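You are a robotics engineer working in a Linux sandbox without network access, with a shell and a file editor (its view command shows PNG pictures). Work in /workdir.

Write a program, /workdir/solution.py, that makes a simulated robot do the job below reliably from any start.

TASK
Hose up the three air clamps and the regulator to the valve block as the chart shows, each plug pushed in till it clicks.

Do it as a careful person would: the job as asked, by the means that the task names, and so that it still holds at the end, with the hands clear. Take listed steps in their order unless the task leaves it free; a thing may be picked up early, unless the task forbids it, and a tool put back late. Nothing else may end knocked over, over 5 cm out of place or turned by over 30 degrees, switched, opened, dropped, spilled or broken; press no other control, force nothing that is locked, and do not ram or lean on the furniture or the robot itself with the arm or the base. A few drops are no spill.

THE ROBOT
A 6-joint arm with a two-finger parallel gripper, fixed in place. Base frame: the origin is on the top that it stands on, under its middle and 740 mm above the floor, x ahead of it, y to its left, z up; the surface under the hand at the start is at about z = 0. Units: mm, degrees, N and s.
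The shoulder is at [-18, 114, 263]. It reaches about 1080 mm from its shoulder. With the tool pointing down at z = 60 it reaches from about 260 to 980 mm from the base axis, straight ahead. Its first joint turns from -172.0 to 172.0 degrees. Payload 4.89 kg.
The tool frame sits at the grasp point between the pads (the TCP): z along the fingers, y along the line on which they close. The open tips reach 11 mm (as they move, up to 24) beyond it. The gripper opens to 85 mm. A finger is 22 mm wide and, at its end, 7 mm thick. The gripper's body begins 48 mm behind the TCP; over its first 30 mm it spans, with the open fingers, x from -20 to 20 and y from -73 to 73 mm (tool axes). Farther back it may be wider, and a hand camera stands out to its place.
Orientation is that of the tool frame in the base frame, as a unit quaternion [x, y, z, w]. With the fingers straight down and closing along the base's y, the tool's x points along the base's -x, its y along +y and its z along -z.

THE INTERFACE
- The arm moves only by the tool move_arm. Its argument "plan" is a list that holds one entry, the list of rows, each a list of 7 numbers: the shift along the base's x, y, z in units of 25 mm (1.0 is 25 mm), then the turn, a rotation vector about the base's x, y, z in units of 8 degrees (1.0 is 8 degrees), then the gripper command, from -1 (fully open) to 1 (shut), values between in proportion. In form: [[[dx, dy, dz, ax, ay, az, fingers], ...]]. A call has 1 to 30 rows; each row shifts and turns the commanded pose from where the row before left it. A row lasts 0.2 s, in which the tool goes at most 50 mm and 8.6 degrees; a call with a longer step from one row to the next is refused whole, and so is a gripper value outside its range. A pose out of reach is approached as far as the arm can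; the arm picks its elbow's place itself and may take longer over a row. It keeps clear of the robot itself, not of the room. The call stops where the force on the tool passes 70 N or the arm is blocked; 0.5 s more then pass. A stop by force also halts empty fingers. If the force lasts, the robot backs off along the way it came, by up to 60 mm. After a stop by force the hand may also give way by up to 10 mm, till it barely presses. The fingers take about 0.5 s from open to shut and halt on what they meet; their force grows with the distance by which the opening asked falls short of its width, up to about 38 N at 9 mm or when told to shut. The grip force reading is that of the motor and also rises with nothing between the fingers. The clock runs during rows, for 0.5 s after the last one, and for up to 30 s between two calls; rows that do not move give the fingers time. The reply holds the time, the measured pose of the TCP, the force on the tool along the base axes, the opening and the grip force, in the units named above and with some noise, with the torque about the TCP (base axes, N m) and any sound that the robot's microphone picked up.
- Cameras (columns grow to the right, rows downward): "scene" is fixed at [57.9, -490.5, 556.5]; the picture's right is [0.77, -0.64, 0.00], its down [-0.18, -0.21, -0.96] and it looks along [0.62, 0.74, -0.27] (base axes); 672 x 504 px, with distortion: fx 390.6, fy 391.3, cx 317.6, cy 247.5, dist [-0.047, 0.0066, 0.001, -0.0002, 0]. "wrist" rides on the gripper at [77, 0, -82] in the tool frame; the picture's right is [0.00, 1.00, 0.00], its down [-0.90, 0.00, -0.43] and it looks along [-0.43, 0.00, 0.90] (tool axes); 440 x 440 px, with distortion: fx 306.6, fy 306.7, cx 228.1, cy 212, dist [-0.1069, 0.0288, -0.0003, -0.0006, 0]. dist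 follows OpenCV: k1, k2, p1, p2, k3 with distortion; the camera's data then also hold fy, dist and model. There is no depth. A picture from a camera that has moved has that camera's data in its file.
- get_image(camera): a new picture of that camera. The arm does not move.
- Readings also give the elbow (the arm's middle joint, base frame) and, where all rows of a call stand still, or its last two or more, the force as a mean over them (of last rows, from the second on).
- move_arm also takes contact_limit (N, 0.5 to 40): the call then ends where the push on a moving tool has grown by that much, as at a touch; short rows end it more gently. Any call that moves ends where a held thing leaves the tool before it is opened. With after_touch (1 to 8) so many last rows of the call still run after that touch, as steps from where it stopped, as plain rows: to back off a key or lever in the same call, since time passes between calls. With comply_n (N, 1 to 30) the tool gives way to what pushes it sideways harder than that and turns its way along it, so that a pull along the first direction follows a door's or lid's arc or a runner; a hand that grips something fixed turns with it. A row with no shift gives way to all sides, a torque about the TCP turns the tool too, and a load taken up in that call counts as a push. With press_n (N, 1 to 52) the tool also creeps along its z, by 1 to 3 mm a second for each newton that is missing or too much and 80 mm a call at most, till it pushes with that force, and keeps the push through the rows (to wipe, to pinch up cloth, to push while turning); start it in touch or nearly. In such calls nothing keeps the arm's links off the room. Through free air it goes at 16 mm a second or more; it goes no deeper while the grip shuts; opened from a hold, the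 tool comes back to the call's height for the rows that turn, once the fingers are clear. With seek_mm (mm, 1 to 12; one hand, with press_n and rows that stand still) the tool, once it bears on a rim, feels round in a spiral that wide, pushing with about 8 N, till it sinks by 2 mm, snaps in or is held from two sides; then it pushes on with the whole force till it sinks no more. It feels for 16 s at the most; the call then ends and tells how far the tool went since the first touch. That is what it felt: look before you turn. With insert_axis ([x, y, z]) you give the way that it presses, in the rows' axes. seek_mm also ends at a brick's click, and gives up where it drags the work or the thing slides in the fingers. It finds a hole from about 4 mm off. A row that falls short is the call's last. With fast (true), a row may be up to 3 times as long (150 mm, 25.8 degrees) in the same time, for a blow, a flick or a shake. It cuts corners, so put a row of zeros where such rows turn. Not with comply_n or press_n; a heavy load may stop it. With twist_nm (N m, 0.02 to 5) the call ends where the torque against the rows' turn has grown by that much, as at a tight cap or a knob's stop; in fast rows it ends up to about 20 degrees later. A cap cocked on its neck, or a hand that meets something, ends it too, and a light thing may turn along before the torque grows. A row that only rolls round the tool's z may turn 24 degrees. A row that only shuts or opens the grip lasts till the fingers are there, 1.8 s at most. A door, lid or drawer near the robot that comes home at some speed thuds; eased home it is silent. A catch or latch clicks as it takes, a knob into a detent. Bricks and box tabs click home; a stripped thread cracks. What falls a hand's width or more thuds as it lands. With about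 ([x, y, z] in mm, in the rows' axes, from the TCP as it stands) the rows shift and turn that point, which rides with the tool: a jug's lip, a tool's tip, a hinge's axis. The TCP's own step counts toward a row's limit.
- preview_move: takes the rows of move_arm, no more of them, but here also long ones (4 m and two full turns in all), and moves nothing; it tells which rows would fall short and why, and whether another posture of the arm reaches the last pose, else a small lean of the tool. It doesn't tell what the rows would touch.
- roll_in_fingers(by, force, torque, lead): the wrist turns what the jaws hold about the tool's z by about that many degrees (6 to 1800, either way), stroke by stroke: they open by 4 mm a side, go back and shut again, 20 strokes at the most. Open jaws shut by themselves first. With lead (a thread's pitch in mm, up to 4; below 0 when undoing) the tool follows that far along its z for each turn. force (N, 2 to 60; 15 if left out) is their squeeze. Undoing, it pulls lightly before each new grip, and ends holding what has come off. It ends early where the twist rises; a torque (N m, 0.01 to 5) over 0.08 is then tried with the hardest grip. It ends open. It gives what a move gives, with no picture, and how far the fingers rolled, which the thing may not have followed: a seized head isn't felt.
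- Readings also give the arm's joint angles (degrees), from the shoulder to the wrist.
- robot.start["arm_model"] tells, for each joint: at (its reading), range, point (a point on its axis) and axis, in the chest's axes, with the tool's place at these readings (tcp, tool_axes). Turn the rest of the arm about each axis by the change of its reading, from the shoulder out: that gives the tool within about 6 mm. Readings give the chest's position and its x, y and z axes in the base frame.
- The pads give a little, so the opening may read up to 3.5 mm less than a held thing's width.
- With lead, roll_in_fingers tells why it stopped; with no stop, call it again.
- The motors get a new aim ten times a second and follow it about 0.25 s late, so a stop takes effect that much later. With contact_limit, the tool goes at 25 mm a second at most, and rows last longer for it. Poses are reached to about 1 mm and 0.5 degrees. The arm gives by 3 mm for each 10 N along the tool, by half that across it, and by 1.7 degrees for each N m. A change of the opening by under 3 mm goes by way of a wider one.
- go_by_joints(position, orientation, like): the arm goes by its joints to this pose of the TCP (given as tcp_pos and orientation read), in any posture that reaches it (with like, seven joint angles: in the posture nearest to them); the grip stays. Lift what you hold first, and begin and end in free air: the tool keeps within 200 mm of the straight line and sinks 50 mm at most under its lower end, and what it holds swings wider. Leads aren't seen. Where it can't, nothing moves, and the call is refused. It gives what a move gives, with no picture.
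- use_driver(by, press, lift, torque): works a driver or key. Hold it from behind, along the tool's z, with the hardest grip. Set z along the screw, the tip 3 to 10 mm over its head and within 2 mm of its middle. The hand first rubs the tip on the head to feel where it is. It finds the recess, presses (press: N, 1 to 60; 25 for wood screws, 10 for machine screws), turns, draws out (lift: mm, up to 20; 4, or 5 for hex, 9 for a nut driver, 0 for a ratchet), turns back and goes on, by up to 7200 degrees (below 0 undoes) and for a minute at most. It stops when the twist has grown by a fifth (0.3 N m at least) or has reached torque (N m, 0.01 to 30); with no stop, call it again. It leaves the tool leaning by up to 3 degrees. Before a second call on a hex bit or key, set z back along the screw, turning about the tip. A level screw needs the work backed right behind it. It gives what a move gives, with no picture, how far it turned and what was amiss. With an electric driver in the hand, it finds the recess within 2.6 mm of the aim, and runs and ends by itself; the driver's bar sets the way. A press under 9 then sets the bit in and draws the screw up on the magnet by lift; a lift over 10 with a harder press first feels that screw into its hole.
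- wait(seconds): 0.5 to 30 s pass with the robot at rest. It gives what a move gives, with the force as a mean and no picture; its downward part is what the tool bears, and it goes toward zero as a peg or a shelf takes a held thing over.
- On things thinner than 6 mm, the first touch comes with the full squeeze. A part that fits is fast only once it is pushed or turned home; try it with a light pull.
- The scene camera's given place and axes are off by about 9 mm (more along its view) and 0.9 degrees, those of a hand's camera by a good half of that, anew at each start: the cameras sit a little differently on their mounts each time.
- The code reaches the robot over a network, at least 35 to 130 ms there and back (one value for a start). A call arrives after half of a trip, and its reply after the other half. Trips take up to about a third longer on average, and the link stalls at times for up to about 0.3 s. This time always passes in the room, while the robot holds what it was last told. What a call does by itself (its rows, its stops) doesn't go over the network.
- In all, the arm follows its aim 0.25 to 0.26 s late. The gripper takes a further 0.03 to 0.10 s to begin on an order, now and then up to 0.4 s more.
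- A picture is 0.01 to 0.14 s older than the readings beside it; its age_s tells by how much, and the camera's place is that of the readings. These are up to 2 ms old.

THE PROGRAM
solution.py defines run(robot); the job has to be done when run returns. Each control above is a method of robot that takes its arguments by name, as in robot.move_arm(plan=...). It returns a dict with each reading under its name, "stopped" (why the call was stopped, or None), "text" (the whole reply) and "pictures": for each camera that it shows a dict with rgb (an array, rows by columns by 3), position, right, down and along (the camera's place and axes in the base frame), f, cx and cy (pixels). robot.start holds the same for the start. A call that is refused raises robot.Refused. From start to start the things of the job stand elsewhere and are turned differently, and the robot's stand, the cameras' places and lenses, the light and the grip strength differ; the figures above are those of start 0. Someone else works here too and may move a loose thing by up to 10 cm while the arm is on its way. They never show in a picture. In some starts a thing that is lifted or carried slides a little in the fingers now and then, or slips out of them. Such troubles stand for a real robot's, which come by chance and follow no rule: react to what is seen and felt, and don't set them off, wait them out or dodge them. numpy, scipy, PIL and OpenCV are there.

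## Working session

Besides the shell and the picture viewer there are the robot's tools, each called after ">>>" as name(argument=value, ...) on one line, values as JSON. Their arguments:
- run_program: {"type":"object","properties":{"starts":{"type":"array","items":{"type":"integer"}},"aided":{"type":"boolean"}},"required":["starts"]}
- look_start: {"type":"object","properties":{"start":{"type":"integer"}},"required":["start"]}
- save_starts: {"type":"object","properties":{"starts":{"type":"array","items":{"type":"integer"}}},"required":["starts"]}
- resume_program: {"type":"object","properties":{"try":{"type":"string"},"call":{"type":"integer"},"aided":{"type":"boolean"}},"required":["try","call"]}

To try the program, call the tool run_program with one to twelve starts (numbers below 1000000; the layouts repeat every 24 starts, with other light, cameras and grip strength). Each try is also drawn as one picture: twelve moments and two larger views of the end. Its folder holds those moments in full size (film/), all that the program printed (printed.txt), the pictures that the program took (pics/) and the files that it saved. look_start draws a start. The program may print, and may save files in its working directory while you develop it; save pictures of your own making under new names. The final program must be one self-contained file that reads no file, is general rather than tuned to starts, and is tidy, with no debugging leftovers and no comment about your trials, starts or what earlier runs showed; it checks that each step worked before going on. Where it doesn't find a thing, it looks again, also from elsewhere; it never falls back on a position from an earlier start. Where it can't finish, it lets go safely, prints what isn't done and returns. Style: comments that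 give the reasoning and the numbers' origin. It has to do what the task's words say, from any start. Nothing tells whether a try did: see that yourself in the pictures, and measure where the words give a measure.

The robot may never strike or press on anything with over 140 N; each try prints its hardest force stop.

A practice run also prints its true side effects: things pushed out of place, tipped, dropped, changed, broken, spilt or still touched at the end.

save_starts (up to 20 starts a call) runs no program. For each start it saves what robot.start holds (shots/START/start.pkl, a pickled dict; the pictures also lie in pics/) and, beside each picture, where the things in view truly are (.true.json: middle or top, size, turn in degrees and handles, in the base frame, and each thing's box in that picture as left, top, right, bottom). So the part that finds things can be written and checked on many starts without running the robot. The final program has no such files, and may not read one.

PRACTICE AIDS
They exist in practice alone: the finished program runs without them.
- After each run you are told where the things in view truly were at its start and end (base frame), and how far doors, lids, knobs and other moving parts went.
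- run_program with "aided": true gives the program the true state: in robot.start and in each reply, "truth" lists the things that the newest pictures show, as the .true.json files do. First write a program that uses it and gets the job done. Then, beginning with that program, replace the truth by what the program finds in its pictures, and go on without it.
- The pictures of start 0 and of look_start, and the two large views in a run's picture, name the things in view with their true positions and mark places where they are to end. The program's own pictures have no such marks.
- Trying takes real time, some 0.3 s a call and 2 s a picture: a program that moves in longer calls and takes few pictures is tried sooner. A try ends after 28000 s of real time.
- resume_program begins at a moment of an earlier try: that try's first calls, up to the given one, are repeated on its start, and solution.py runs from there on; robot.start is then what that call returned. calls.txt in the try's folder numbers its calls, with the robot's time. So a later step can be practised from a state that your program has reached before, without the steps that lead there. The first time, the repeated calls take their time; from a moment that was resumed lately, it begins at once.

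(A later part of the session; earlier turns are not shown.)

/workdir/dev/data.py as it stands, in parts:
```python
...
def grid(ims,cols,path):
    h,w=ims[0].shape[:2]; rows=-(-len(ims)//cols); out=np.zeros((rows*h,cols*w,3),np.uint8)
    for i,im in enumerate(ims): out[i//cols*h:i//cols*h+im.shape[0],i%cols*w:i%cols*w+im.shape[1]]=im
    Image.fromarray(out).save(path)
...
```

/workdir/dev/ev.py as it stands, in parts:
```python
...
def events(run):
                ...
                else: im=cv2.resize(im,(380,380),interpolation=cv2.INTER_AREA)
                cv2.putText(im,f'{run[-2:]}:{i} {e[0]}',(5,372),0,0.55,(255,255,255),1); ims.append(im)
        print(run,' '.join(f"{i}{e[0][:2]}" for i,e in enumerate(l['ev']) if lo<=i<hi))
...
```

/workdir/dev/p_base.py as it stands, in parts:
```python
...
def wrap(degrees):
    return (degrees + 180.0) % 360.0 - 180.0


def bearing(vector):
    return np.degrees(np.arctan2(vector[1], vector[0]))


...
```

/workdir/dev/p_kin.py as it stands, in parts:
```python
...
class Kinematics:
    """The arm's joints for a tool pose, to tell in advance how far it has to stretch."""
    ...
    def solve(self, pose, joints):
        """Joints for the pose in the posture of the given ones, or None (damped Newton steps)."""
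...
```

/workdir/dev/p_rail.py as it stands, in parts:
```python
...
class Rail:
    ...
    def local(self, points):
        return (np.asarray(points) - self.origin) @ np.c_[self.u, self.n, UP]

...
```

View /workdir/dev/m1.png

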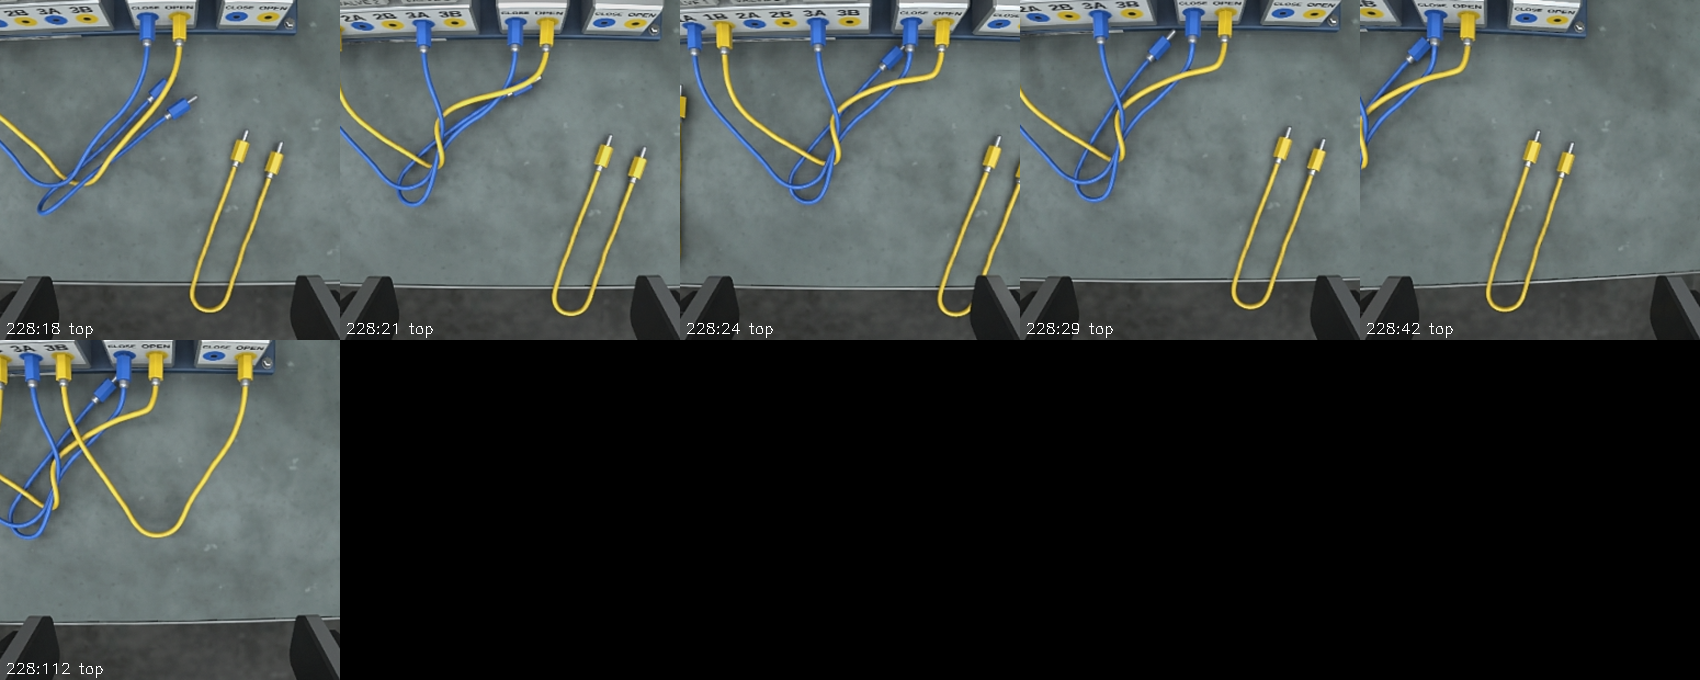

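```bash
cd /workdir/dev; grep -n -A12 '^#18 ' /workdir/runs/031_start228*/out.txt | cut -c1-260; sed -n 1,232p p_see.py
```

```text
35:#18 c192 t307 survey 320
36-  hose [b(296,-72,-47|0.98), b(320,-96,-56|0.94)] 1
37-  legs 8.0 39.0
38-  level h6.3 w17.2  pick b(320,-96,-55|0.99) [body a-6 l45 y0 r0 o30 z7 e[-3. -2.] c1.2] h0.7 f1 w17.2  
39-  3A r0 seen [-1.   2.8] 3 s0.97 f0.9 | [-0.2 18.1  0.4] True
40-#21 c231 t375 survey 290
41-  mate (b(291,-62,-59|0.78), 13, 13) 80
42-  pick b(291,-63,-63|0.98) [body a-6 l45 y0 r0 o30 z7 slant e[ -9. -27.] c9.5] h7.5 f6 w0.0 MISS move
43-#24 c255 t421 survey 230
44-  mate (b(268,-27,-49|0.93), 16, 16) 80
45-  options [body a4 l-15 y-10 r-6 o35 e[3. 3.] x[-1. -1.] c24.3] [tube a-195 l10 y17 r0.0 o22 e[2. 3.] x[0. 0.] c17.8]
46-  pick b(268,-27,-49|0.93) [tube a-195 l10 y17 r0.0 o22 e[2. 3.] x[0. 0.] c17.8] h0.8 f1 w5.1  move
47-  lay [340. -91.] -48 1.3
from p_setup import *  #DEV


def read_diagram(view, rail, strength):
    """Pairs of port indices that the chart's diagram joins in lines of at least this strength, or None.

    The diagram has the ports in the rail's order and gives each hose a level run of its own,
    so the runs' ends, counted from the left, are the ports.
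    """
    # The chart leans back by 25 degrees from an edge 200 mm behind the ports and 180 mm up.
    us, slope = np.arange(-190, 420), np.arange(330, 40, -1)[:, None]
    sheet = rail.at(us, 200 + slope * np.sin(np.radians(25)), 180 + slope * np.cos(np.radians(25)))
    ends = []
    for colour, tint in view.tints.items():
        inked = cv2.dilate((view.sample(tint, sheet) > strength).astype(np.uint8), np.ones((3, 1)))
        # Coloured fringes of the lettering are short, lines that cross cut gaps of up to 10 mm into
        # a run, and the legend's swatches are 25 mm long.
        for step, length in [(cv2.MORPH_OPEN, 11), (cv2.MORPH_CLOSE, 21), (cv2.MORPH_OPEN, 61)]:
            inked = cv2.morphologyEx(inked, step, np.ones((1, length)))
        for left, top, width, height, _ in cv2.connectedComponentsWithStats(inked)[2][1:]:
            if height < 16 and left > 0:
                ends += [(left, top, colour), (left + width, top, colour)]
    ends.sort()
    if [colour for _, _, colour in ends] != list(PORT_COLOUR):
        return None
    pairs = [(i, j) for j in range(len(ends)) for i in range(j) if ends[i][1:] == ends[j][1:]]
    return sorted(pairs) if 2 * len(pairs) == len(PORTS) else None


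def read_chart(arm, rail):
    """The pairs of ports that are to be joined. The whole diagram is in view from 180 mm back on."""
    for u, n, z, lean in [(110, -180, 470, 90), (110, -230, 480, 85), (90, -200, 440, 90), (110, -190, 420, 80),
                          (80, -240, 430, 85), (150, -200, 400, 100), (100, -170, 520, 80)]:
        pose = camera_pose(rail.at(u, n, z), rail.yaw, lean)
        if arm.reaches(pose):
            arm.go(pose, opening=85, rest=1)
            view = arm.look()
            for strength in (0.45, 0.6, 0.35, 0.75):
                pairs = read_diagram(view, rail, strength)
                if pairs:
                    return pairs
    raise GiveUp("the chart could not be read")


# A plug, measured along its axis from the middle of its hexagonal body (mm).
HEX_HALF_LENGTH, HEX_HALF_WIDTH, STEM_TIP, TUBE_START = 14.0, 8.5, 29.0, -21.0
AXIS_HEIGHT = 7.4  # of a plug that lies on a flat
TUBE_LENGTH, TUBE_RADIUS = 422.0, 4.0


def flat(degrees):
    """Unit vectors on the bench (u, n) for headings counted from n towards -u, as yaw counts."""
    return np.stack([-np.sin(np.radians(degrees)), np.cos(np.radians(degrees))], -1)


def patch(along, across):
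    return np.array([(a, b) for a in along for b in across], float)


def spread_out(places, angles, points):
    """Points given as (along, across) for things at these places and headings."""
    ahead, right = flat(np.asarray(angles))[..., None, :], flat(np.asarray(angles) - 90)[..., None, :]
    return np.asarray(places)[..., None, :] + points[:, :1] * ahead + points[:, 1:] * right


class Plug:
    def __init__(self, colour, place, angle, height=AXIS_HEIGHT, score=1.0):
        self.colour, self.place, self.angle = colour, np.array(place, float), wrap(angle)
        self.height, self.score = height, score

    def at(self, along, across=0.0):
        return self.place + along * flat(self.angle) + across * flat(self.angle - 90)

    def __repr__(self):  #DEV
        return f"{self.colour[0]}({self.place[0]:.0f},{self.place[1]:.0f},{self.angle:.0f}{'' if self.height == AXIS_HEIGHT else f',z{self.height:.0f}'}|{self.score:.2f})"  #DEV


class Bench:
    """Pictures laid flat at one height, one cell a millimetre, in (u, n).

    Of three pictures from different places the middle value is kept. That shows what lies at this
    height and drops the hoses that hang above it, since they shift from picture to picture.
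    """

    BODY = patch(np.linspace(-12, 12, 9), np.linspace(-6.5, 6.5, 5))
    ENDS = patch((-18, -17, 17, 18), np.linspace(-7, 7, 5))
    FLANKS = patch(np.linspace(-10, 10, 5), (-11.5, 11.5))
    TUBE = patch(np.linspace(-36, -24, 5), (-1, 1))
    STEM = patch(np.linspace(21, 33, 5), (-1, 1))

    def __init__(self, rail, views, height=AXIS_HEIGHT):
        self.view = views[0]  #DEV
        self.rail, self.height, self.eye = rail, height, rail.local(views[0].at)
        rim = rail.local(views[0].on_plane([(0, 0), (439, 0), (0, 439), (439, 439)], rail.at(0, 0, height)))[:, :2]
        self.corner = np.maximum(rim.min(0), (-480, -440)).round()
        far = np.maximum(np.minimum(rim.max(0), (700, 20)), self.corner + 50)
        us, ns = np.arange(self.corner[0], far[0]), np.arange(self.corner[1], far[1])
        maps = [view.project(rail.at(us, ns[:, None], height)).astype(np.float32) for view in views]
        layers = []
        for view, pixels in zip(views, maps):
            tint = {colour: cv2.remap(tint, pixels, None, cv2.INTER_LINEAR) for colour, tint in view.tints.items()}
            # The rail's base plate is blue too. Its lip stands 10 mm out and is far darker than a hose.
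            bright = cv2.remap(view.rgb.max(2), pixels, None, cv2.INTER_LINEAR)
            tint["blue"][(ns[:, None] > -14) & (bright < 1.15 * np.median(view.rgb.max(2)))] = 0
            layers.append([tint[colour] for colour in COLOURS])
        # Where blue meets yellow the blur leaves a grey seam, which is closed here.
        covered = [cv2.morphologyEx(np.max(layer, 0), cv2.MORPH_CLOSE, np.ones((5, 5))) for layer in layers]
        self.any, self.always = np.median(covered, 0), np.min(covered, 0)
        # What is covered in every picture may have any colour that shows there in one of them.
        self.tint = dict(zip(COLOURS, np.maximum(np.median(layers, 0), 0.8 * np.max(layers, 0) * self.always)))
        self.first = np.max(layers[0], 0)  # everything in the first picture, at whatever height
        self.lying = np.max(layers, 1).min(0)
        # The open fingers fill the lower corners, give or take the camera's seat.
        clear = np.ones(views[0].rgb.shape[:2], np.float32)
        clear[235:, :160] = clear[235:, 300:] = clear[390:] = 0
        self.seen = cv2.remap(clear, maps[0], None, cv2.INTER_LINEAR)

    def read(self, layer, points):
        cells = (np.asarray(points) - self.corner).astype(np.float32)
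        values = cv2.remap(layer, cells.reshape(-1, cells.shape[-2], 2), None, cv2.INTER_LINEAR)
        return values.reshape(cells.shape[:-1])

    def in_line(self, places, height, new_height):
        """Where the first picture's lines of sight through places at one height pass another."""
        return self.eye[:2] + (places - self.eye[:2]) * (self.eye[2] - new_height) / (self.eye[2] - height)

    def plug_scores(self, colour, places, angles):
        """How like a plug the picture is there: a filled body, cut off at both ends by bare metal,
        with tube behind it and none ahead. Where another hose hides the body it counts half."""
        own = self.tint[colour]

        def mean(layer, points):
            return self.read(layer, spread_out(places, angles, points)).mean(-1)

        return (0.5 * mean(own, self.BODY) + 0.5 * mean(self.any, self.BODY) - 0.5 * mean(own, self.ENDS)
                - 0.15 * mean(own, self.FLANKS) + 0.2 * (mean(own, self.TUBE) - mean(own, self.STEM) - 1))

    def refine(self, plug, steps=(2, 1, 0.5, 0.25)):
        offsets = np.array([(u, n, a) for u in (-1, 0, 1) for n in (-1, 0, 1) for a in (-3, 0, 3)], float)
        state = np.r_[plug.place, plug.angle]
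        for step in np.repeat(steps, 3):
            trials = state + step * offsets
            scores = self.plug_scores(plug.colour, trials[:, :2], trials[:, 2])
            state = trials[scores.argmax()]
        return Plug(plug.colour, state[:2], state[2], self.height, scores.max())

    def plugs(self, colour, near=None):
        """The plugs of this colour at this height, or only those round a given place. Half hidden
        ones score 0.7 or more, tubes that cross 0.65 at most."""
        thick = (cv2.blur(self.any, (13, 13)) > 0.7) & (cv2.blur(self.tint[colour], (13, 13)) > 0.5)
        places = np.argwhere(thick[::3, ::3])[:, ::-1] * 3 + self.corner
        places = places[(places[:, 1] < -18) & (near is None or np.linalg.norm(places - near, axis=1) < 16)]
        if not len(places):
            return []
        angles = np.arange(0, 360, 12.0)
        scores = np.array([self.plug_scores(colour, places, np.full(len(places), angle)) for angle in angles])
        found, best = [], scores.max(0)
        while best.max() > 0.45:
            k = best.argmax()
            plug = self.refine(Plug(colour, places[k], angles[scores[:, k].argmax()]))
            best[np.linalg.norm(places - places[k], axis=1) < 12] = 0
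            if plug.score > 0.68 and all(np.linalg.norm(plug.place - other.place) > 14 for other in found):
                found.append(plug)
        return found

    def sharpness(self, plug):
        """The share of the plug's outline that all pictures fill: near 1 only at its true height."""
        outline = patch(np.linspace(-13, 13, 9), np.linspace(-7.5, 7.5, 9))
        return self.read(self.always, spread_out(plug.place, plug.angle, outline)).mean()

    def follow(self, colour, start, angle, reach=TUBE_LENGTH / 2 + 50):
        """Ways from a tube's end to a little past its middle: for each 5 mm step of a beam search,
        the places, headings, costs and parents.

        Bare bench costs much, a stretch hidden by another hose or a finger little. The hoses keep
        their U, so a bend is dear in a leg and cheap in the middle. Its cost has a cap, since a
        loop that stands on edge looks like a hairpin.
        """
        own = cv2.blur(self.tint[colour], (3, 3))
        gain = 2 * own + (1 - own) * np.maximum(1.6 * self.any, 1.2 * (1 - self.seen))
        turns = np.array([-75, -45, -26, -15, -8, -3, 0, 3, 8, 15, 26, 45, 75.0])
        places = spread_out(start, angle, patch([0], (-4, -2, 0, 2, 4)))
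        angles, costs, steps = np.full(5, float(angle)), np.zeros(5), []
        for length in np.arange(5, reach, 5):
            bend = (turns / 16) ** 2 if length < TUBE_LENGTH / 2 - 45 else (turns / 40) ** 2
            new_angles = angles[:, None] + turns
            new_places = places[:, None] + 5 * flat(new_angles)
            new_costs = (costs[:, None] + np.minimum(bend, 2 + abs(turns) / 20) + 2 - self.read(gain, new_places)).ravel()
            new_angles, new_places = new_angles.ravel(), new_places.reshape(-1, 2)
            order = np.argsort(new_costs)[:3000]
            cells = np.c_[new_places[order] // 2.5, new_angles[order] % 360 // 12] @ [1e7, 1e3, 1]
            keep = order[np.sort(np.unique(cells, return_index=True)[1])][:600]
            places, angles, costs = new_places[keep], new_angles[keep], new_costs[keep]
            steps.append((places, angles, costs, keep // len(turns)))
        return steps


def way_to(steps, last, index):
    """Places, 5 mm apart, along the followed way that ends in this state."""
    way = []
    for places, _, _, parents in steps[last::-1]:
        way.insert(0, places[index])
        index = parents[index]
    return np.array(way)


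def join(one, other):
    """Cost and course of the best tube of the right length made of two followed halves."""
    middle = int(TUBE_LENGTH / 10)
    near = range(middle - 9, len(other))
    # With the root of its cost as a further coordinate, the nearest state is the cheapest to join.
    states = np.vstack([np.c_[other[k][0] / 3, -3 * flat(other[k][1]),
                              np.sqrt(other[k][2] + ((5 * (middle + k + 2) - TUBE_LENGTH) / 14) ** 2)] for k in near])
    origins = [(k, i) for k in near for i in range(len(other[k][0]))]
    places, angles, costs, _ = one[middle]
    gaps, partners = cKDTree(states).query(np.c_[places / 3, 3 * flat(angles), 0 * costs])
    best = np.argmin(costs + gaps ** 2)
    return costs[best] + gaps[best] ** 2, np.vstack([way_to(one, middle, best), way_to(other, *origins[partners[best]])[::-1]])


def cheapest_pairing(costs, left):
    """Total cost and pairs of the best pairing. An end may stay single (its mate is out of sight)
    at about the cost of a tube that is badly hidden."""
    if not left:
        return 0.0, []
    first, rest = left[0], left[1:]
    total, pairs = cheapest_pairing(costs, rest)
    options = [(total + 20, pairs)]
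    for mate in rest:
        total, pairs = cheapest_pairing(costs, [k for k in rest if k != mate])
        options.append((total + costs[first, mate], pairs + [(first, mate)]))
    return min(options)
```

```bash
cd /workdir/dev; cat ev.py; cat > zoom.py <<'E'
from ev import *
run=sys.argv[1]; l=events(run); ims=[]
x0,y0,x1,y1=map(int,sys.argv[3].split(',')) if len(sys.argv)>3 else (65,20,375,330)
for i in map(int,sys.argv[2].split(',')):
    e=l['ev'][i]; vs=e[1] if isinstance(e[1],list) else [e[1]]
    for v in vs:
        im=np.clip(v.rgb*(100/np.median(v.rgb))**0.7,0,255).astype(np.uint8)
        im=cv2.resize(im[y0:y1,x0:x1] if e[0]=='top' else im,(520,520),interpolation=cv2.INTER_CUBIC)
        cv2.putText(im,f'{i} {e[0]}',(5,513),0,0.5,(255,255,255),1); ims.append(im)
grid(ims,3,'/workdir/dev/m1.png')
E
python3 zoom.py 031_start228 18,19 40,40,280,280
```

```text
from data import *
from p_job import *
import os
def events(run):
    d=(glob.glob(f'/workdir/runs/{run}/log.pkl')+glob.glob(f'/workdir/runs/{run}*/log.pkl'))[0]; l=pickle.load(open(d,'rb'))
    if os.path.isdir(d[:-7]+'ev'):
        class Lazy:
            def __len__(s): return len(os.listdir(d[:-7]+'ev'))
            def __getitem__(s,i):
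                if i>=len(s): raise IndexError
                return pickle.load(open(d[:-7]+f'ev/{i}.pkl','rb'))
        l['ev']=Lazy()
    return l
if __name__=='__main__':
    ims=[]; A=sys.argv[1:]
    while A:
        run,kinds,lo,hi=A[:4]; A=A[4:]
        l=events(run); kinds=kinds.split(','); n=len(l['ev']); lo=int(lo); hi=int(hi)
        if lo<0: lo+=n; hi+=n
        for i,e in enumerate(l['ev']):
            if lo<=i<hi and (e[0] in kinds or kinds==['all']):
                v=e[1][0] if isinstance(e[1],list) else e[1]
                im=v.rgb.copy(); im=np.clip(im*(100/np.median(im))**0.7,0,255).astype(np.uint8)
                if e[0]=='top': im=cv2.resize(im[20:330,65:375],(380,380),interpolation=cv2.INTER_CUBIC)
                else: im=cv2.resize(im,(380,380),interpolation=cv2.INTER_AREA)
                cv2.putText(im,f'{run[-2:]}:{i} {e[0]}',(5,372),0,0.55,(255,255,255),1); ims.append(im)
        print(run,' '.join(f"{i}{e[0][:2]}" for i,e in enumerate(l['ev']) if lo<=i<hi))
    grid(ims[:20],min(5,len(ims)) if len(ims)>8 or len(ims)==5 else min(4,len(ims)),'/workdir/dev/m1.png')
```

View /workdir/dev/m1.png

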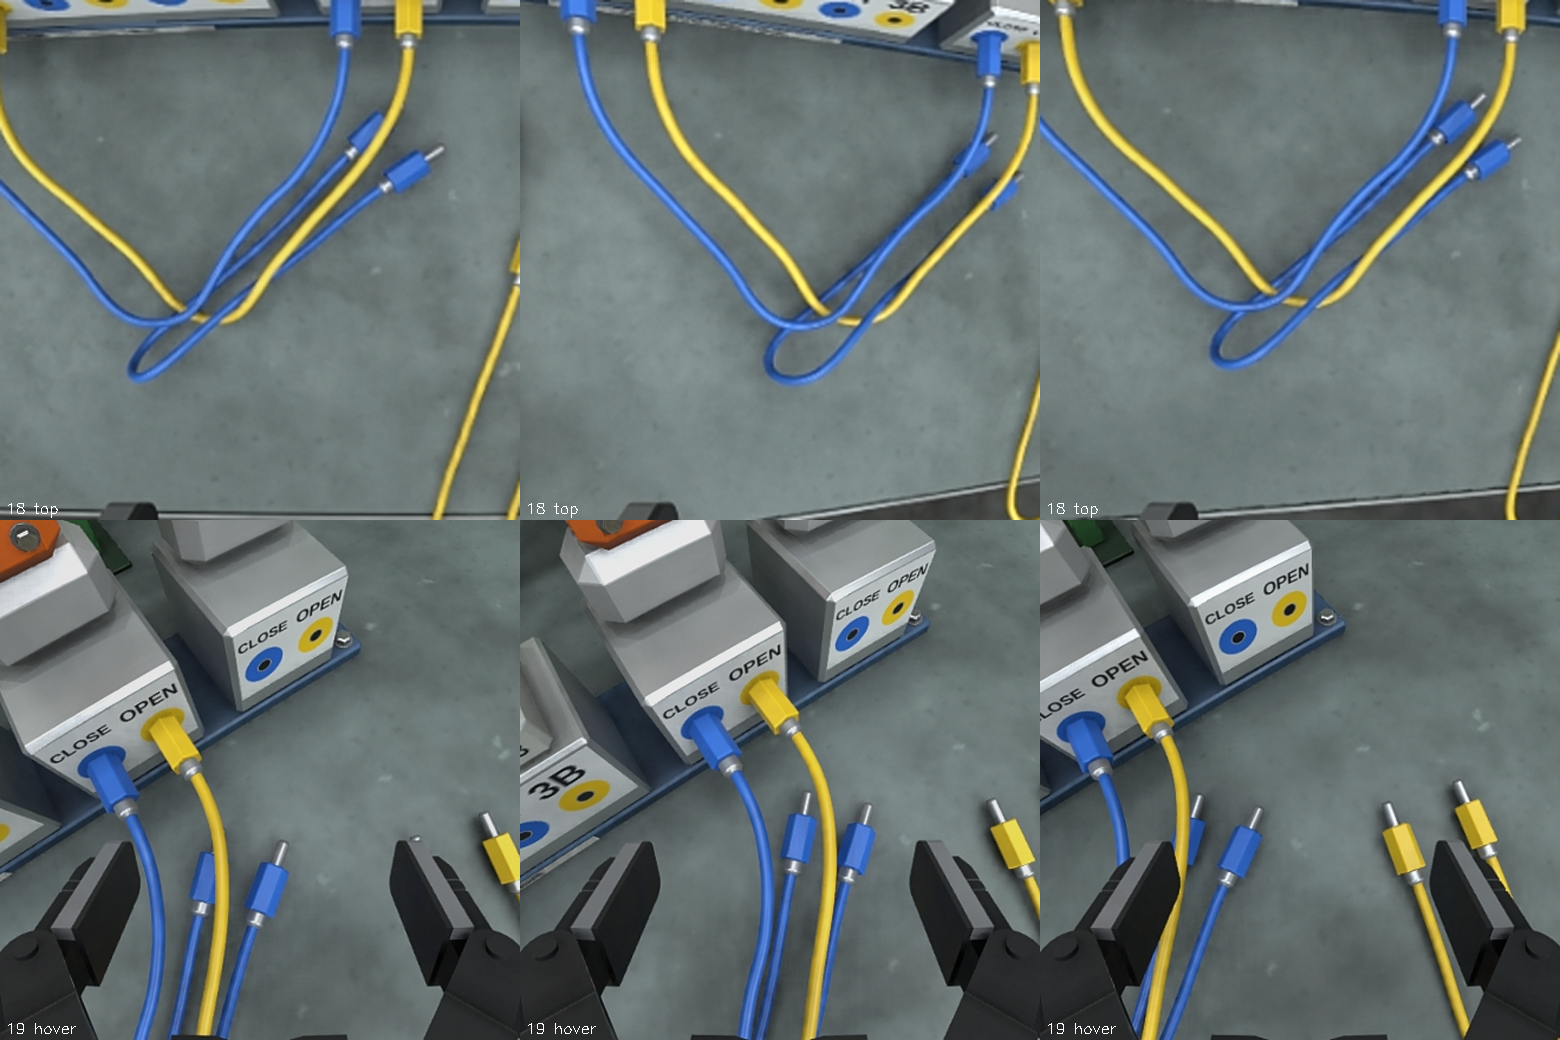

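```bash
cd /workdir/runs; tail -22 031_start233*/out.txt | cut -c1-220; tail -32 031_start233*/calls.txt | cut -c1-330
```

```text
  mate (y(214,-98,53|0.95), 39, 8) 111
  pick y(214,-100,53|0.94) [body a-6 l45 y0 r0 o30 e[0. 0.] c0.0] h0.5 f1 w15.2  
  1B r0 seen [-0.5  2.8] 2 s0.95 f0.5 | [-0.2 18.7 -0.3] True
#27 c269 t480 survey 320
  hose [b(273,-132,46|0.79), b(284,-120,57|0.83)] 1
  legs 4.0 41.0
  options [body! a-6 l45 y0 r0 o23 e[ 3. -2.] x[ 3. -6.] c13.4] [tube a-94 l10 y-8 r0.0 o26 z15 e[8. 9.] x[0. 0.] c16.8]
  wedge 15.1 f5  wedge 15.1 f5  pick b(282,-120,54|0.86) [body! a-6 l45 y0 r0 o23 e[ 3. -2.] x[ 3. -6.] c13.4] h15.3 f1 w22.7 MISS move
  stopped [ 314. -144.   51.] [ 0. -0.  0.]
  stopped [ 312. -153.   51.] [ 0. -1.  0.]
  stopped [ 310. -162.   51.] [1. 0. 1.]
  stopped [ 312. -166.   53.] [ 1. -1.  1.]
  stopped [ 312. -171.   57.] [-0. -0. -0.]
  hooked [ 309. -180.   61.] [ 0. -0.  0.]
  hooked [ 308. -140.  176.] [-0.  0.  0.]
  hooked [ 306. -100.  233.] [ 0. -0.  1.]
  hooked [ 306. -100.  241.] [0. 0. 0.]
  hooked [ 304. -100.  249.] [ 1.  0. -0.]
  hooked [304. -99. 253.] [ 1. -0. -0.]
Stopped early: a hose is caught on the hand
Not done: REGULATOR OUT to P, GREEN CLOSE to 2A, GREEN OPEN to 2B, 3A to WHITE CLOSE, 3B to WHITE OPEN
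RESULT 4 630.7 []
300 522.7 s move_arm
301 527.1 s move_arm
302 531.7 s move_arm
303 531.8 s get_image
304 536.6 s move_arm
305 541.0 s move_arm
306 547.7 s move_arm
307 548.5 s move_arm
308 548.6 s get_image
309 555.2 s move_arm
310 556.0 s move_arm
311 560.3 s move_arm
312 566.9 s move_arm
313 568.1 s move_arm
314 568.2 s get_image
315 574.8 s move_arm
316 575.8 s move_arm
317 580.3 s move_arm
318 587.0 s move_arm
319 588.5 s move_arm
320 588.6 s get_image
321 595.2 s move_arm
322 596.6 s move_arm
323 601.0 s move_arm
324 607.7 s move_arm
325 609.5 s move_arm
326 609.6 s get_image
327 616.2 s move_arm
328 617.6 s move_arm
329 622.0 s move_arm
330 628.5 s move_arm
331 630.7 s move_arm
```

```bash
cd /workdir/dev; cat p_kin.py wrapper.py; sed -n 1,71p p_setup.py
```

```text
from p_base import *  #DEV


class Kinematics:
    """The arm's joints for a tool pose, to tell in advance how far it has to stretch."""

    def __init__(self, start):
        model = start["arm_model"]
        self.real = [i for i, axis in enumerate(model["axis"]) if np.any(axis)]
        self.rest, self.range, self.points, self.axes = (
            np.array(model[key], float)[self.real] for key in ("at", "range", "point", "axis"))
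        chest = np.array(start["chest position"], float)
        self.points += chest
        self.tcp, self.tool = model["tcp"] + chest, np.array(model["tool_axes"], float).T

    def chain(self, joints):
        """Points on the joints' axes, the axes, and the tool's place and axes."""
        turn, shift, points, axes = np.eye(3), np.zeros(3), [], []
        for point, axis, angle in zip(self.points, self.axes, np.radians(joints - self.rest)):
            points.append(turn @ point + shift)
            axes.append(turn @ axis)
            step = cv2.Rodrigues(axes[-1] * angle)[0]
            turn, shift = step @ turn, step @ (shift - points[-1]) + points[-1]
        return np.array(points), np.array(axes), turn @ self.tcp + shift, turn @ self.tool

    def solve(self, pose, joints):
        """Joints for the pose in the posture of the given ones, or None (damped Newton steps)."""
        wanted = pose[1].as_matrix()
        for _ in range(60):
            points, axes, tcp, tool = self.chain(joints)
            miss = np.r_[(pose[0] - tcp) / 300, cv2.Rodrigues(wanted @ tool.T)[0].ravel()]
            if np.linalg.norm(miss) < 1e-3:
                return joints
            jacobian = np.c_[np.cross(axes, tcp - points) / 300, axes].T
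            step = np.degrees(jacobian.T @ np.linalg.solve(jacobian @ jacobian.T + 2e-3 * np.eye(6), miss))
            joints = np.clip(joints + step / max(1, abs(step).max() / 20), *self.range.T)
        return None
import sys, io, traceback, contextlib, importlib; sys.path.insert(0,'/workdir/dev')
import p_job, resume
def run(robot):
    name=open('/workdir/dev/current.txt').read().strip()
    with open('out.txt','w',buffering=1) as f, contextlib.redirect_stdout(f):
        try: importlib.import_module(name).run(resume.Counting(robot))
        except Exception: traceback.print_exc(file=f)
        p_job.save()
    print(open('out.txt').read().splitlines()[-1])
from p_rail import *  #DEV


def locate_rail(arm):
    """The rail's rough frame, from above the hoses; failing that, from all round the robot."""
    views = [View(picture) for picture in arm.robot.start["pictures"].values()]
    for sweep in (None, None, 45, 0, -45, 70):
        area = rough_hose_area(views)
        if sweep is None and area:
            # The hoses' middle comes out too far along the bench, since far pixels cover more of it.
            middle, along = area
            pose = camera_pose(middle - 130 * heading(along) + 480 * UP, along + 90)
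        else:
            pose = camera_pose(560 * heading(sweep or 0) + 480 * UP, (sweep or 0) + 130)
        for _ in range(8):
            if arm.reaches(pose):
                arm.swing(pose)
                views.append(arm.look())
                rail = match_rail(views[-1])
                if rail:
                    return rail
                break
            pose = pose[0] * [0.95, 0.95, 1], pose[1]
    raise GiveUp("the ports were not found")


def within_reach(arm, rail, pose, pivot):
    """The pose, leant sideways about the pivot just as far as the arm needs to get there, or None."""
    for roll in (0, -10, -20, -30, -40, 10, 20, 30):
        leant = turned(pose, pivot, roll * rail.n)
        if arm.reaches(leant):
            return leant
    return None


def calibrate(arm, rail):
    """Fit the rail and the camera's seat from near views at different headings and leans."""
    views = []
    for back in (0, 25):
        for u, n, z, yaw, lean in [(-130, -110, 85, 0, 50), (-20, -120, 85, -35, 55), (90, -170, 150, 0, 30),
                                   (130, -120, 85, 35, 50), (250, -120, 110, -30, 40), (340, -110, 90, -20, 50)]:
            place = rail.at(u, n - back, z + back)
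            pose = within_reach(arm, rail, (place, hand(rail.yaw + yaw, lean)), place)
            if pose and arm.go(pose, rest=1):
                views.append(arm.look())
        fit = fit_rail_and_mount(views, rail)
        if fit:
            rail, arm.mount, error = fit
            arm.cal = views; print('cal', rail.values.round(2), arm.mount.round(2), round(error, 2))  #DEV
            return rail
    raise GiveUp("the ports could not be measured")


def look_down(arm, rail, u):
    """Three views of the ports and the bench's whole depth round `u`, the steepest first.

    They lie 140 mm apart, which shifts a hanging hose by more than its width against the bench.
    Looking 8 degrees backwards puts nearly everything above the open fingers in the picture.
    """
    def pose(eye_u, n, height):
        eye, roll = rail.at(eye_u, n, height), np.degrees(np.arctan2(0.8 * (eye_u - u), height))
        return turned(camera_pose(eye, rail.yaw, CAMERA_LEAN - 8), eye, roll * rail.n)

    steepest = next((eye_u for eye_u in np.linspace(u, PORT_U.mean(), 12) if arm.reaches(pose(eye_u, -165, 440))), u)
    others = [pose(steepest + aside, n, height) for aside, n, height in
              [(-140, -180, 440), (140, -180, 440), (90, -130, 340), (-280, -165, 440), (280, -165, 440)]]
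    views = []
    for each in [other for other in others if arm.reaches(other)][:2] + [pose(steepest, -165, 440)]:
        arm.go(each, opening=85, rest=2)
        views.insert(0, arm.look())
    return views
```

```bash
cd /workdir/runs; tail -20 031_start257*/out.txt | cut -c1-220; tail -42 031_start257*/calls.txt | tr '\n' ';'; ls 031_start257*; ls 031_start257*/pics | tail -3; grep -h "carry stopped" 0[23]*/out.txt | cut -c1-70 | sort | uniq -c | sort -rn | head
```

```text
  mate (y(448,-82,-68|0.97), 17, 9) (y(494,-88,-64|0.94), 28, 13) (y(515,-107,-57|0.94), 25, 12) 88
#29 c302 t540 survey 151
  mate (y(439,-84,-70,z19|0.85), 13, 9) 84
  pick y(448,-83,-70|1.00) [body a-6 l45 y0 r0 o28 e[0. 0.] c0.5] h1.3 f1 w17.5  
  carry stopped row 10: the held thing left the tool; the command [441. -83.  67.]
#32 c325 t582 survey 211
  mate (y(386,-24,-40|0.98), 35, 6) (y(496,-86,-64|0.89), 50, 13) (y(513,-107,-58|0.85), 48, 12) 108
  pick y(385,-26,-42|1.00) [body a-5 l45 y30 r0 o42 e[0. 0.] c6.2] h2.4 f2 w19.4  move
  lay [322. -48.] 0 11.6
  hooked [ 355. -105.  157.] [-0.  0.  0.]
  hooked [ 354. -106.  172.] [-0.  0. -1.]
  hooked [ 353. -104.  186.] [ 1.  0. -0.]
  hooked [ 351. -104.  203.] [ 1. -1. -1.]
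  hooked [ 349. -103.  213.] [-1.  1. -0.]
  hooked [ 346. -101.  237.] [1. 1. 0.]
Stopped early: a hose is caught on the hand
  hooked [ 344. -101.  246.] [0. 0. 0.]
  hooked [343. -99. 258.] [-0.  0.  1.]
Not done: REGULATOR OUT to P, GREEN CLOSE to 2A, GREEN OPEN to 2B, 1B to ORANGE OPEN, 3A to WHITE CLOSE, 3B to WHITE OPEN
RESULT 3 758.2 []
341 612.7 s move_arm;342 617.1 s move_arm;343 621.6 s move_arm;344 621.7 s get_image;345 625.4 s move_arm;346 629.8 s move_arm;347 634.2 s move_arm;348 634.4 s get_image;349 638.6 s move_arm;350 643.0 s move_arm;351 648.1 s move_arm;352 648.2 s get_image;353 653.1 s move_arm;354 656.9 s move_arm;355 662.5 s move_arm;356 662.8 s get_image;357 668.2 s move_arm;358 672.0 s move_arm;359 678.1 s move_arm;360 678.2 s get_image;361 684.1 s move_arm;362 688.5 s move_arm;363 695.1 s move_arm;364 696.4 s move_arm;365 696.5 s get_image;366 703.2 s move_arm;367 704.0 s move_arm;368 707.9 s move_arm;369 714.5 s move_arm;370 716.2 s move_arm;371 716.3 s get_image;372 722.9 s move_arm;373 724.2 s move_arm;374 728.1 s move_arm;375 734.7 s move_arm;376 736.8 s move_arm;377 736.9 s get_image;378 743.5 s move_arm;379 745.4 s move_arm;380 749.2 s move_arm;381 755.8 s move_arm;382 758.2 s move_arm;calls.txt
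ev
film
film.png
log.pkl
out.txt
pics
printed.txt
solution.py
419_wrist.png
425_wrist.json
425_wrist.png
      1   carry stopped row 9: the held thing left the tool; the commande [ 31
      1   carry stopped row 8: the held thing left the tool; the commande [366
      1   carry stopped row 8: the held thing left the tool; the commande [-19
      1   carry stopped row 7: the held thing left the tool; the commande [166
      1   carry stopped row 7: the force on the tool changed by as much a [142
      1   carry stopped row 3: the held thing left the tool; the commande [ -8
      1   carry stopped row 3: the held thing left the tool; the commande [ -3
      1   carry stopped row 30: the force on the tool changed by as much  [302
      1   carry stopped row 2: the held thing left the tool; the commande [ 86
      1   carry stopped row 27: the held thing left the tool; the command [143
```

```bash
cd /workdir/dev; cat > t_sing.py <<'E'
from ev import *
for run in sys.argv[1:]:
    l=events(run); K=Kinematics(l['start']); rail=l['rail']; print(K.range.T)
    j=np.array(l['start']['joint angles'],float)[K.real]
    for i,e in enumerate(l['ev']):
        if e[0] in('stuck','miss'):
            v=e[1]
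            camR=np.array([[0,1,0],[-0.9026,0,-0.4305],[-0.4305,0,0.9026]]).T
            R=Rotation.from_matrix(v.told_axes@camR.T); p=v.told_at-R.apply(CAMERA_AT)
            q=K.solve((p,R),j); z=R.apply([0,0,1])
            print(i,e[0],rail.local(p).round(),'head',round(wrap(bearing(z)-rail.yaw)),'lean',round(np.degrees(np.arccos(-z[2]))),None if q is None else q.round())
E
python3 t_sing.py 031_start257 031_start233
```

```text
[[-170.  -95.    2.  -66. -170. -175.]
 [ 170.  112.  164.  273.  170.  175.]]
15 miss [ 460. -103.   57.] head -116 lean 0 [-20.  65.  47. 112.  90. 115.]
26 stuck [287. -40.  69.] head -1 lean 45 [-33.  49.  82. 103.  53.  48.]
31 stuck [433. -87.  91.] head -70 lean 45 [-29.  54.  87. 174.  58. 141.]
34 stuck [ 360. -113.  181.] head 30 lean 45 [-30.  78.   2.  40.  69.  23.]
35 stuck [ 359. -113.  195.] head 30 lean 45 [-30.  77.   2.  39.  69.  23.]
36 stuck [ 357. -111.  210.] head 29 lean 44 [-30.  75.   4.  39.  69.  23.]
37 stuck [ 355. -111.  226.] head 29 lean 44 [-30.  74.   3.  38.  69.  23.]
38 stuck [ 354. -111.  236.] head 29 lean 44 [-30.  73.   4.  38.  69.  23.]
39 stuck [ 350. -108.  260.] head 28 lean 44 [-30.  72.   3.  36.  69.  23.]
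40 stuck [ 348. -108.  270.] head 28 lean 43 [-30.  71.   3.  36.  69.  23.]
41 stuck [ 346. -107.  282.] head 28 lean 43 [-30.  69.   5.  36.  69.  23.]
[[-170.  -95.    2.  -66. -170. -175.]
 [ 170.  112.  164.  273.  170.  175.]]
12 miss [ 295. -180.   40.] head 62 lean 36 [-30.  68.  40.  73.  91.  -3.]
13 stuck [ 326. -196.  175.] head 62 lean 35 [-30.  77.   3.  45.  91.  -3.]
14 stuck [ 325. -156.  240.] head 62 lean 35 [-27.  72.   4.  41.  90.  -1.]
20 stuck [321. -42.  67.] head 0 lean 45 [-31.  53.  74.  99.  53.  49.]
29 miss [ 294. -127.   39.] head 54 lean 45 [-28.  73.  32.  60.  85.   5.]
30 stuck [ 316. -185.   85.] head 53 lean 43 None
31 stuck [ 314. -145.  200.] head 53 lean 42 [-29.  75.   3.  37.  85.   5.]
32 stuck [ 313. -105.  257.] head 53 lean 42 [-27.  71.   4.  33.  83.   7.]
33 stuck [ 312. -104.  265.] head 53 lean 42 [-27.  71.   3.  33.  83.   7.]
34 stuck [ 310. -105.  273.] head 53 lean 42 [-27.  70.   3.  32.  83.   7.]
35 stuck [ 310. -104.  277.] head 53 lean 41 [-27.  70.   3.  32.  83.   7.]
```

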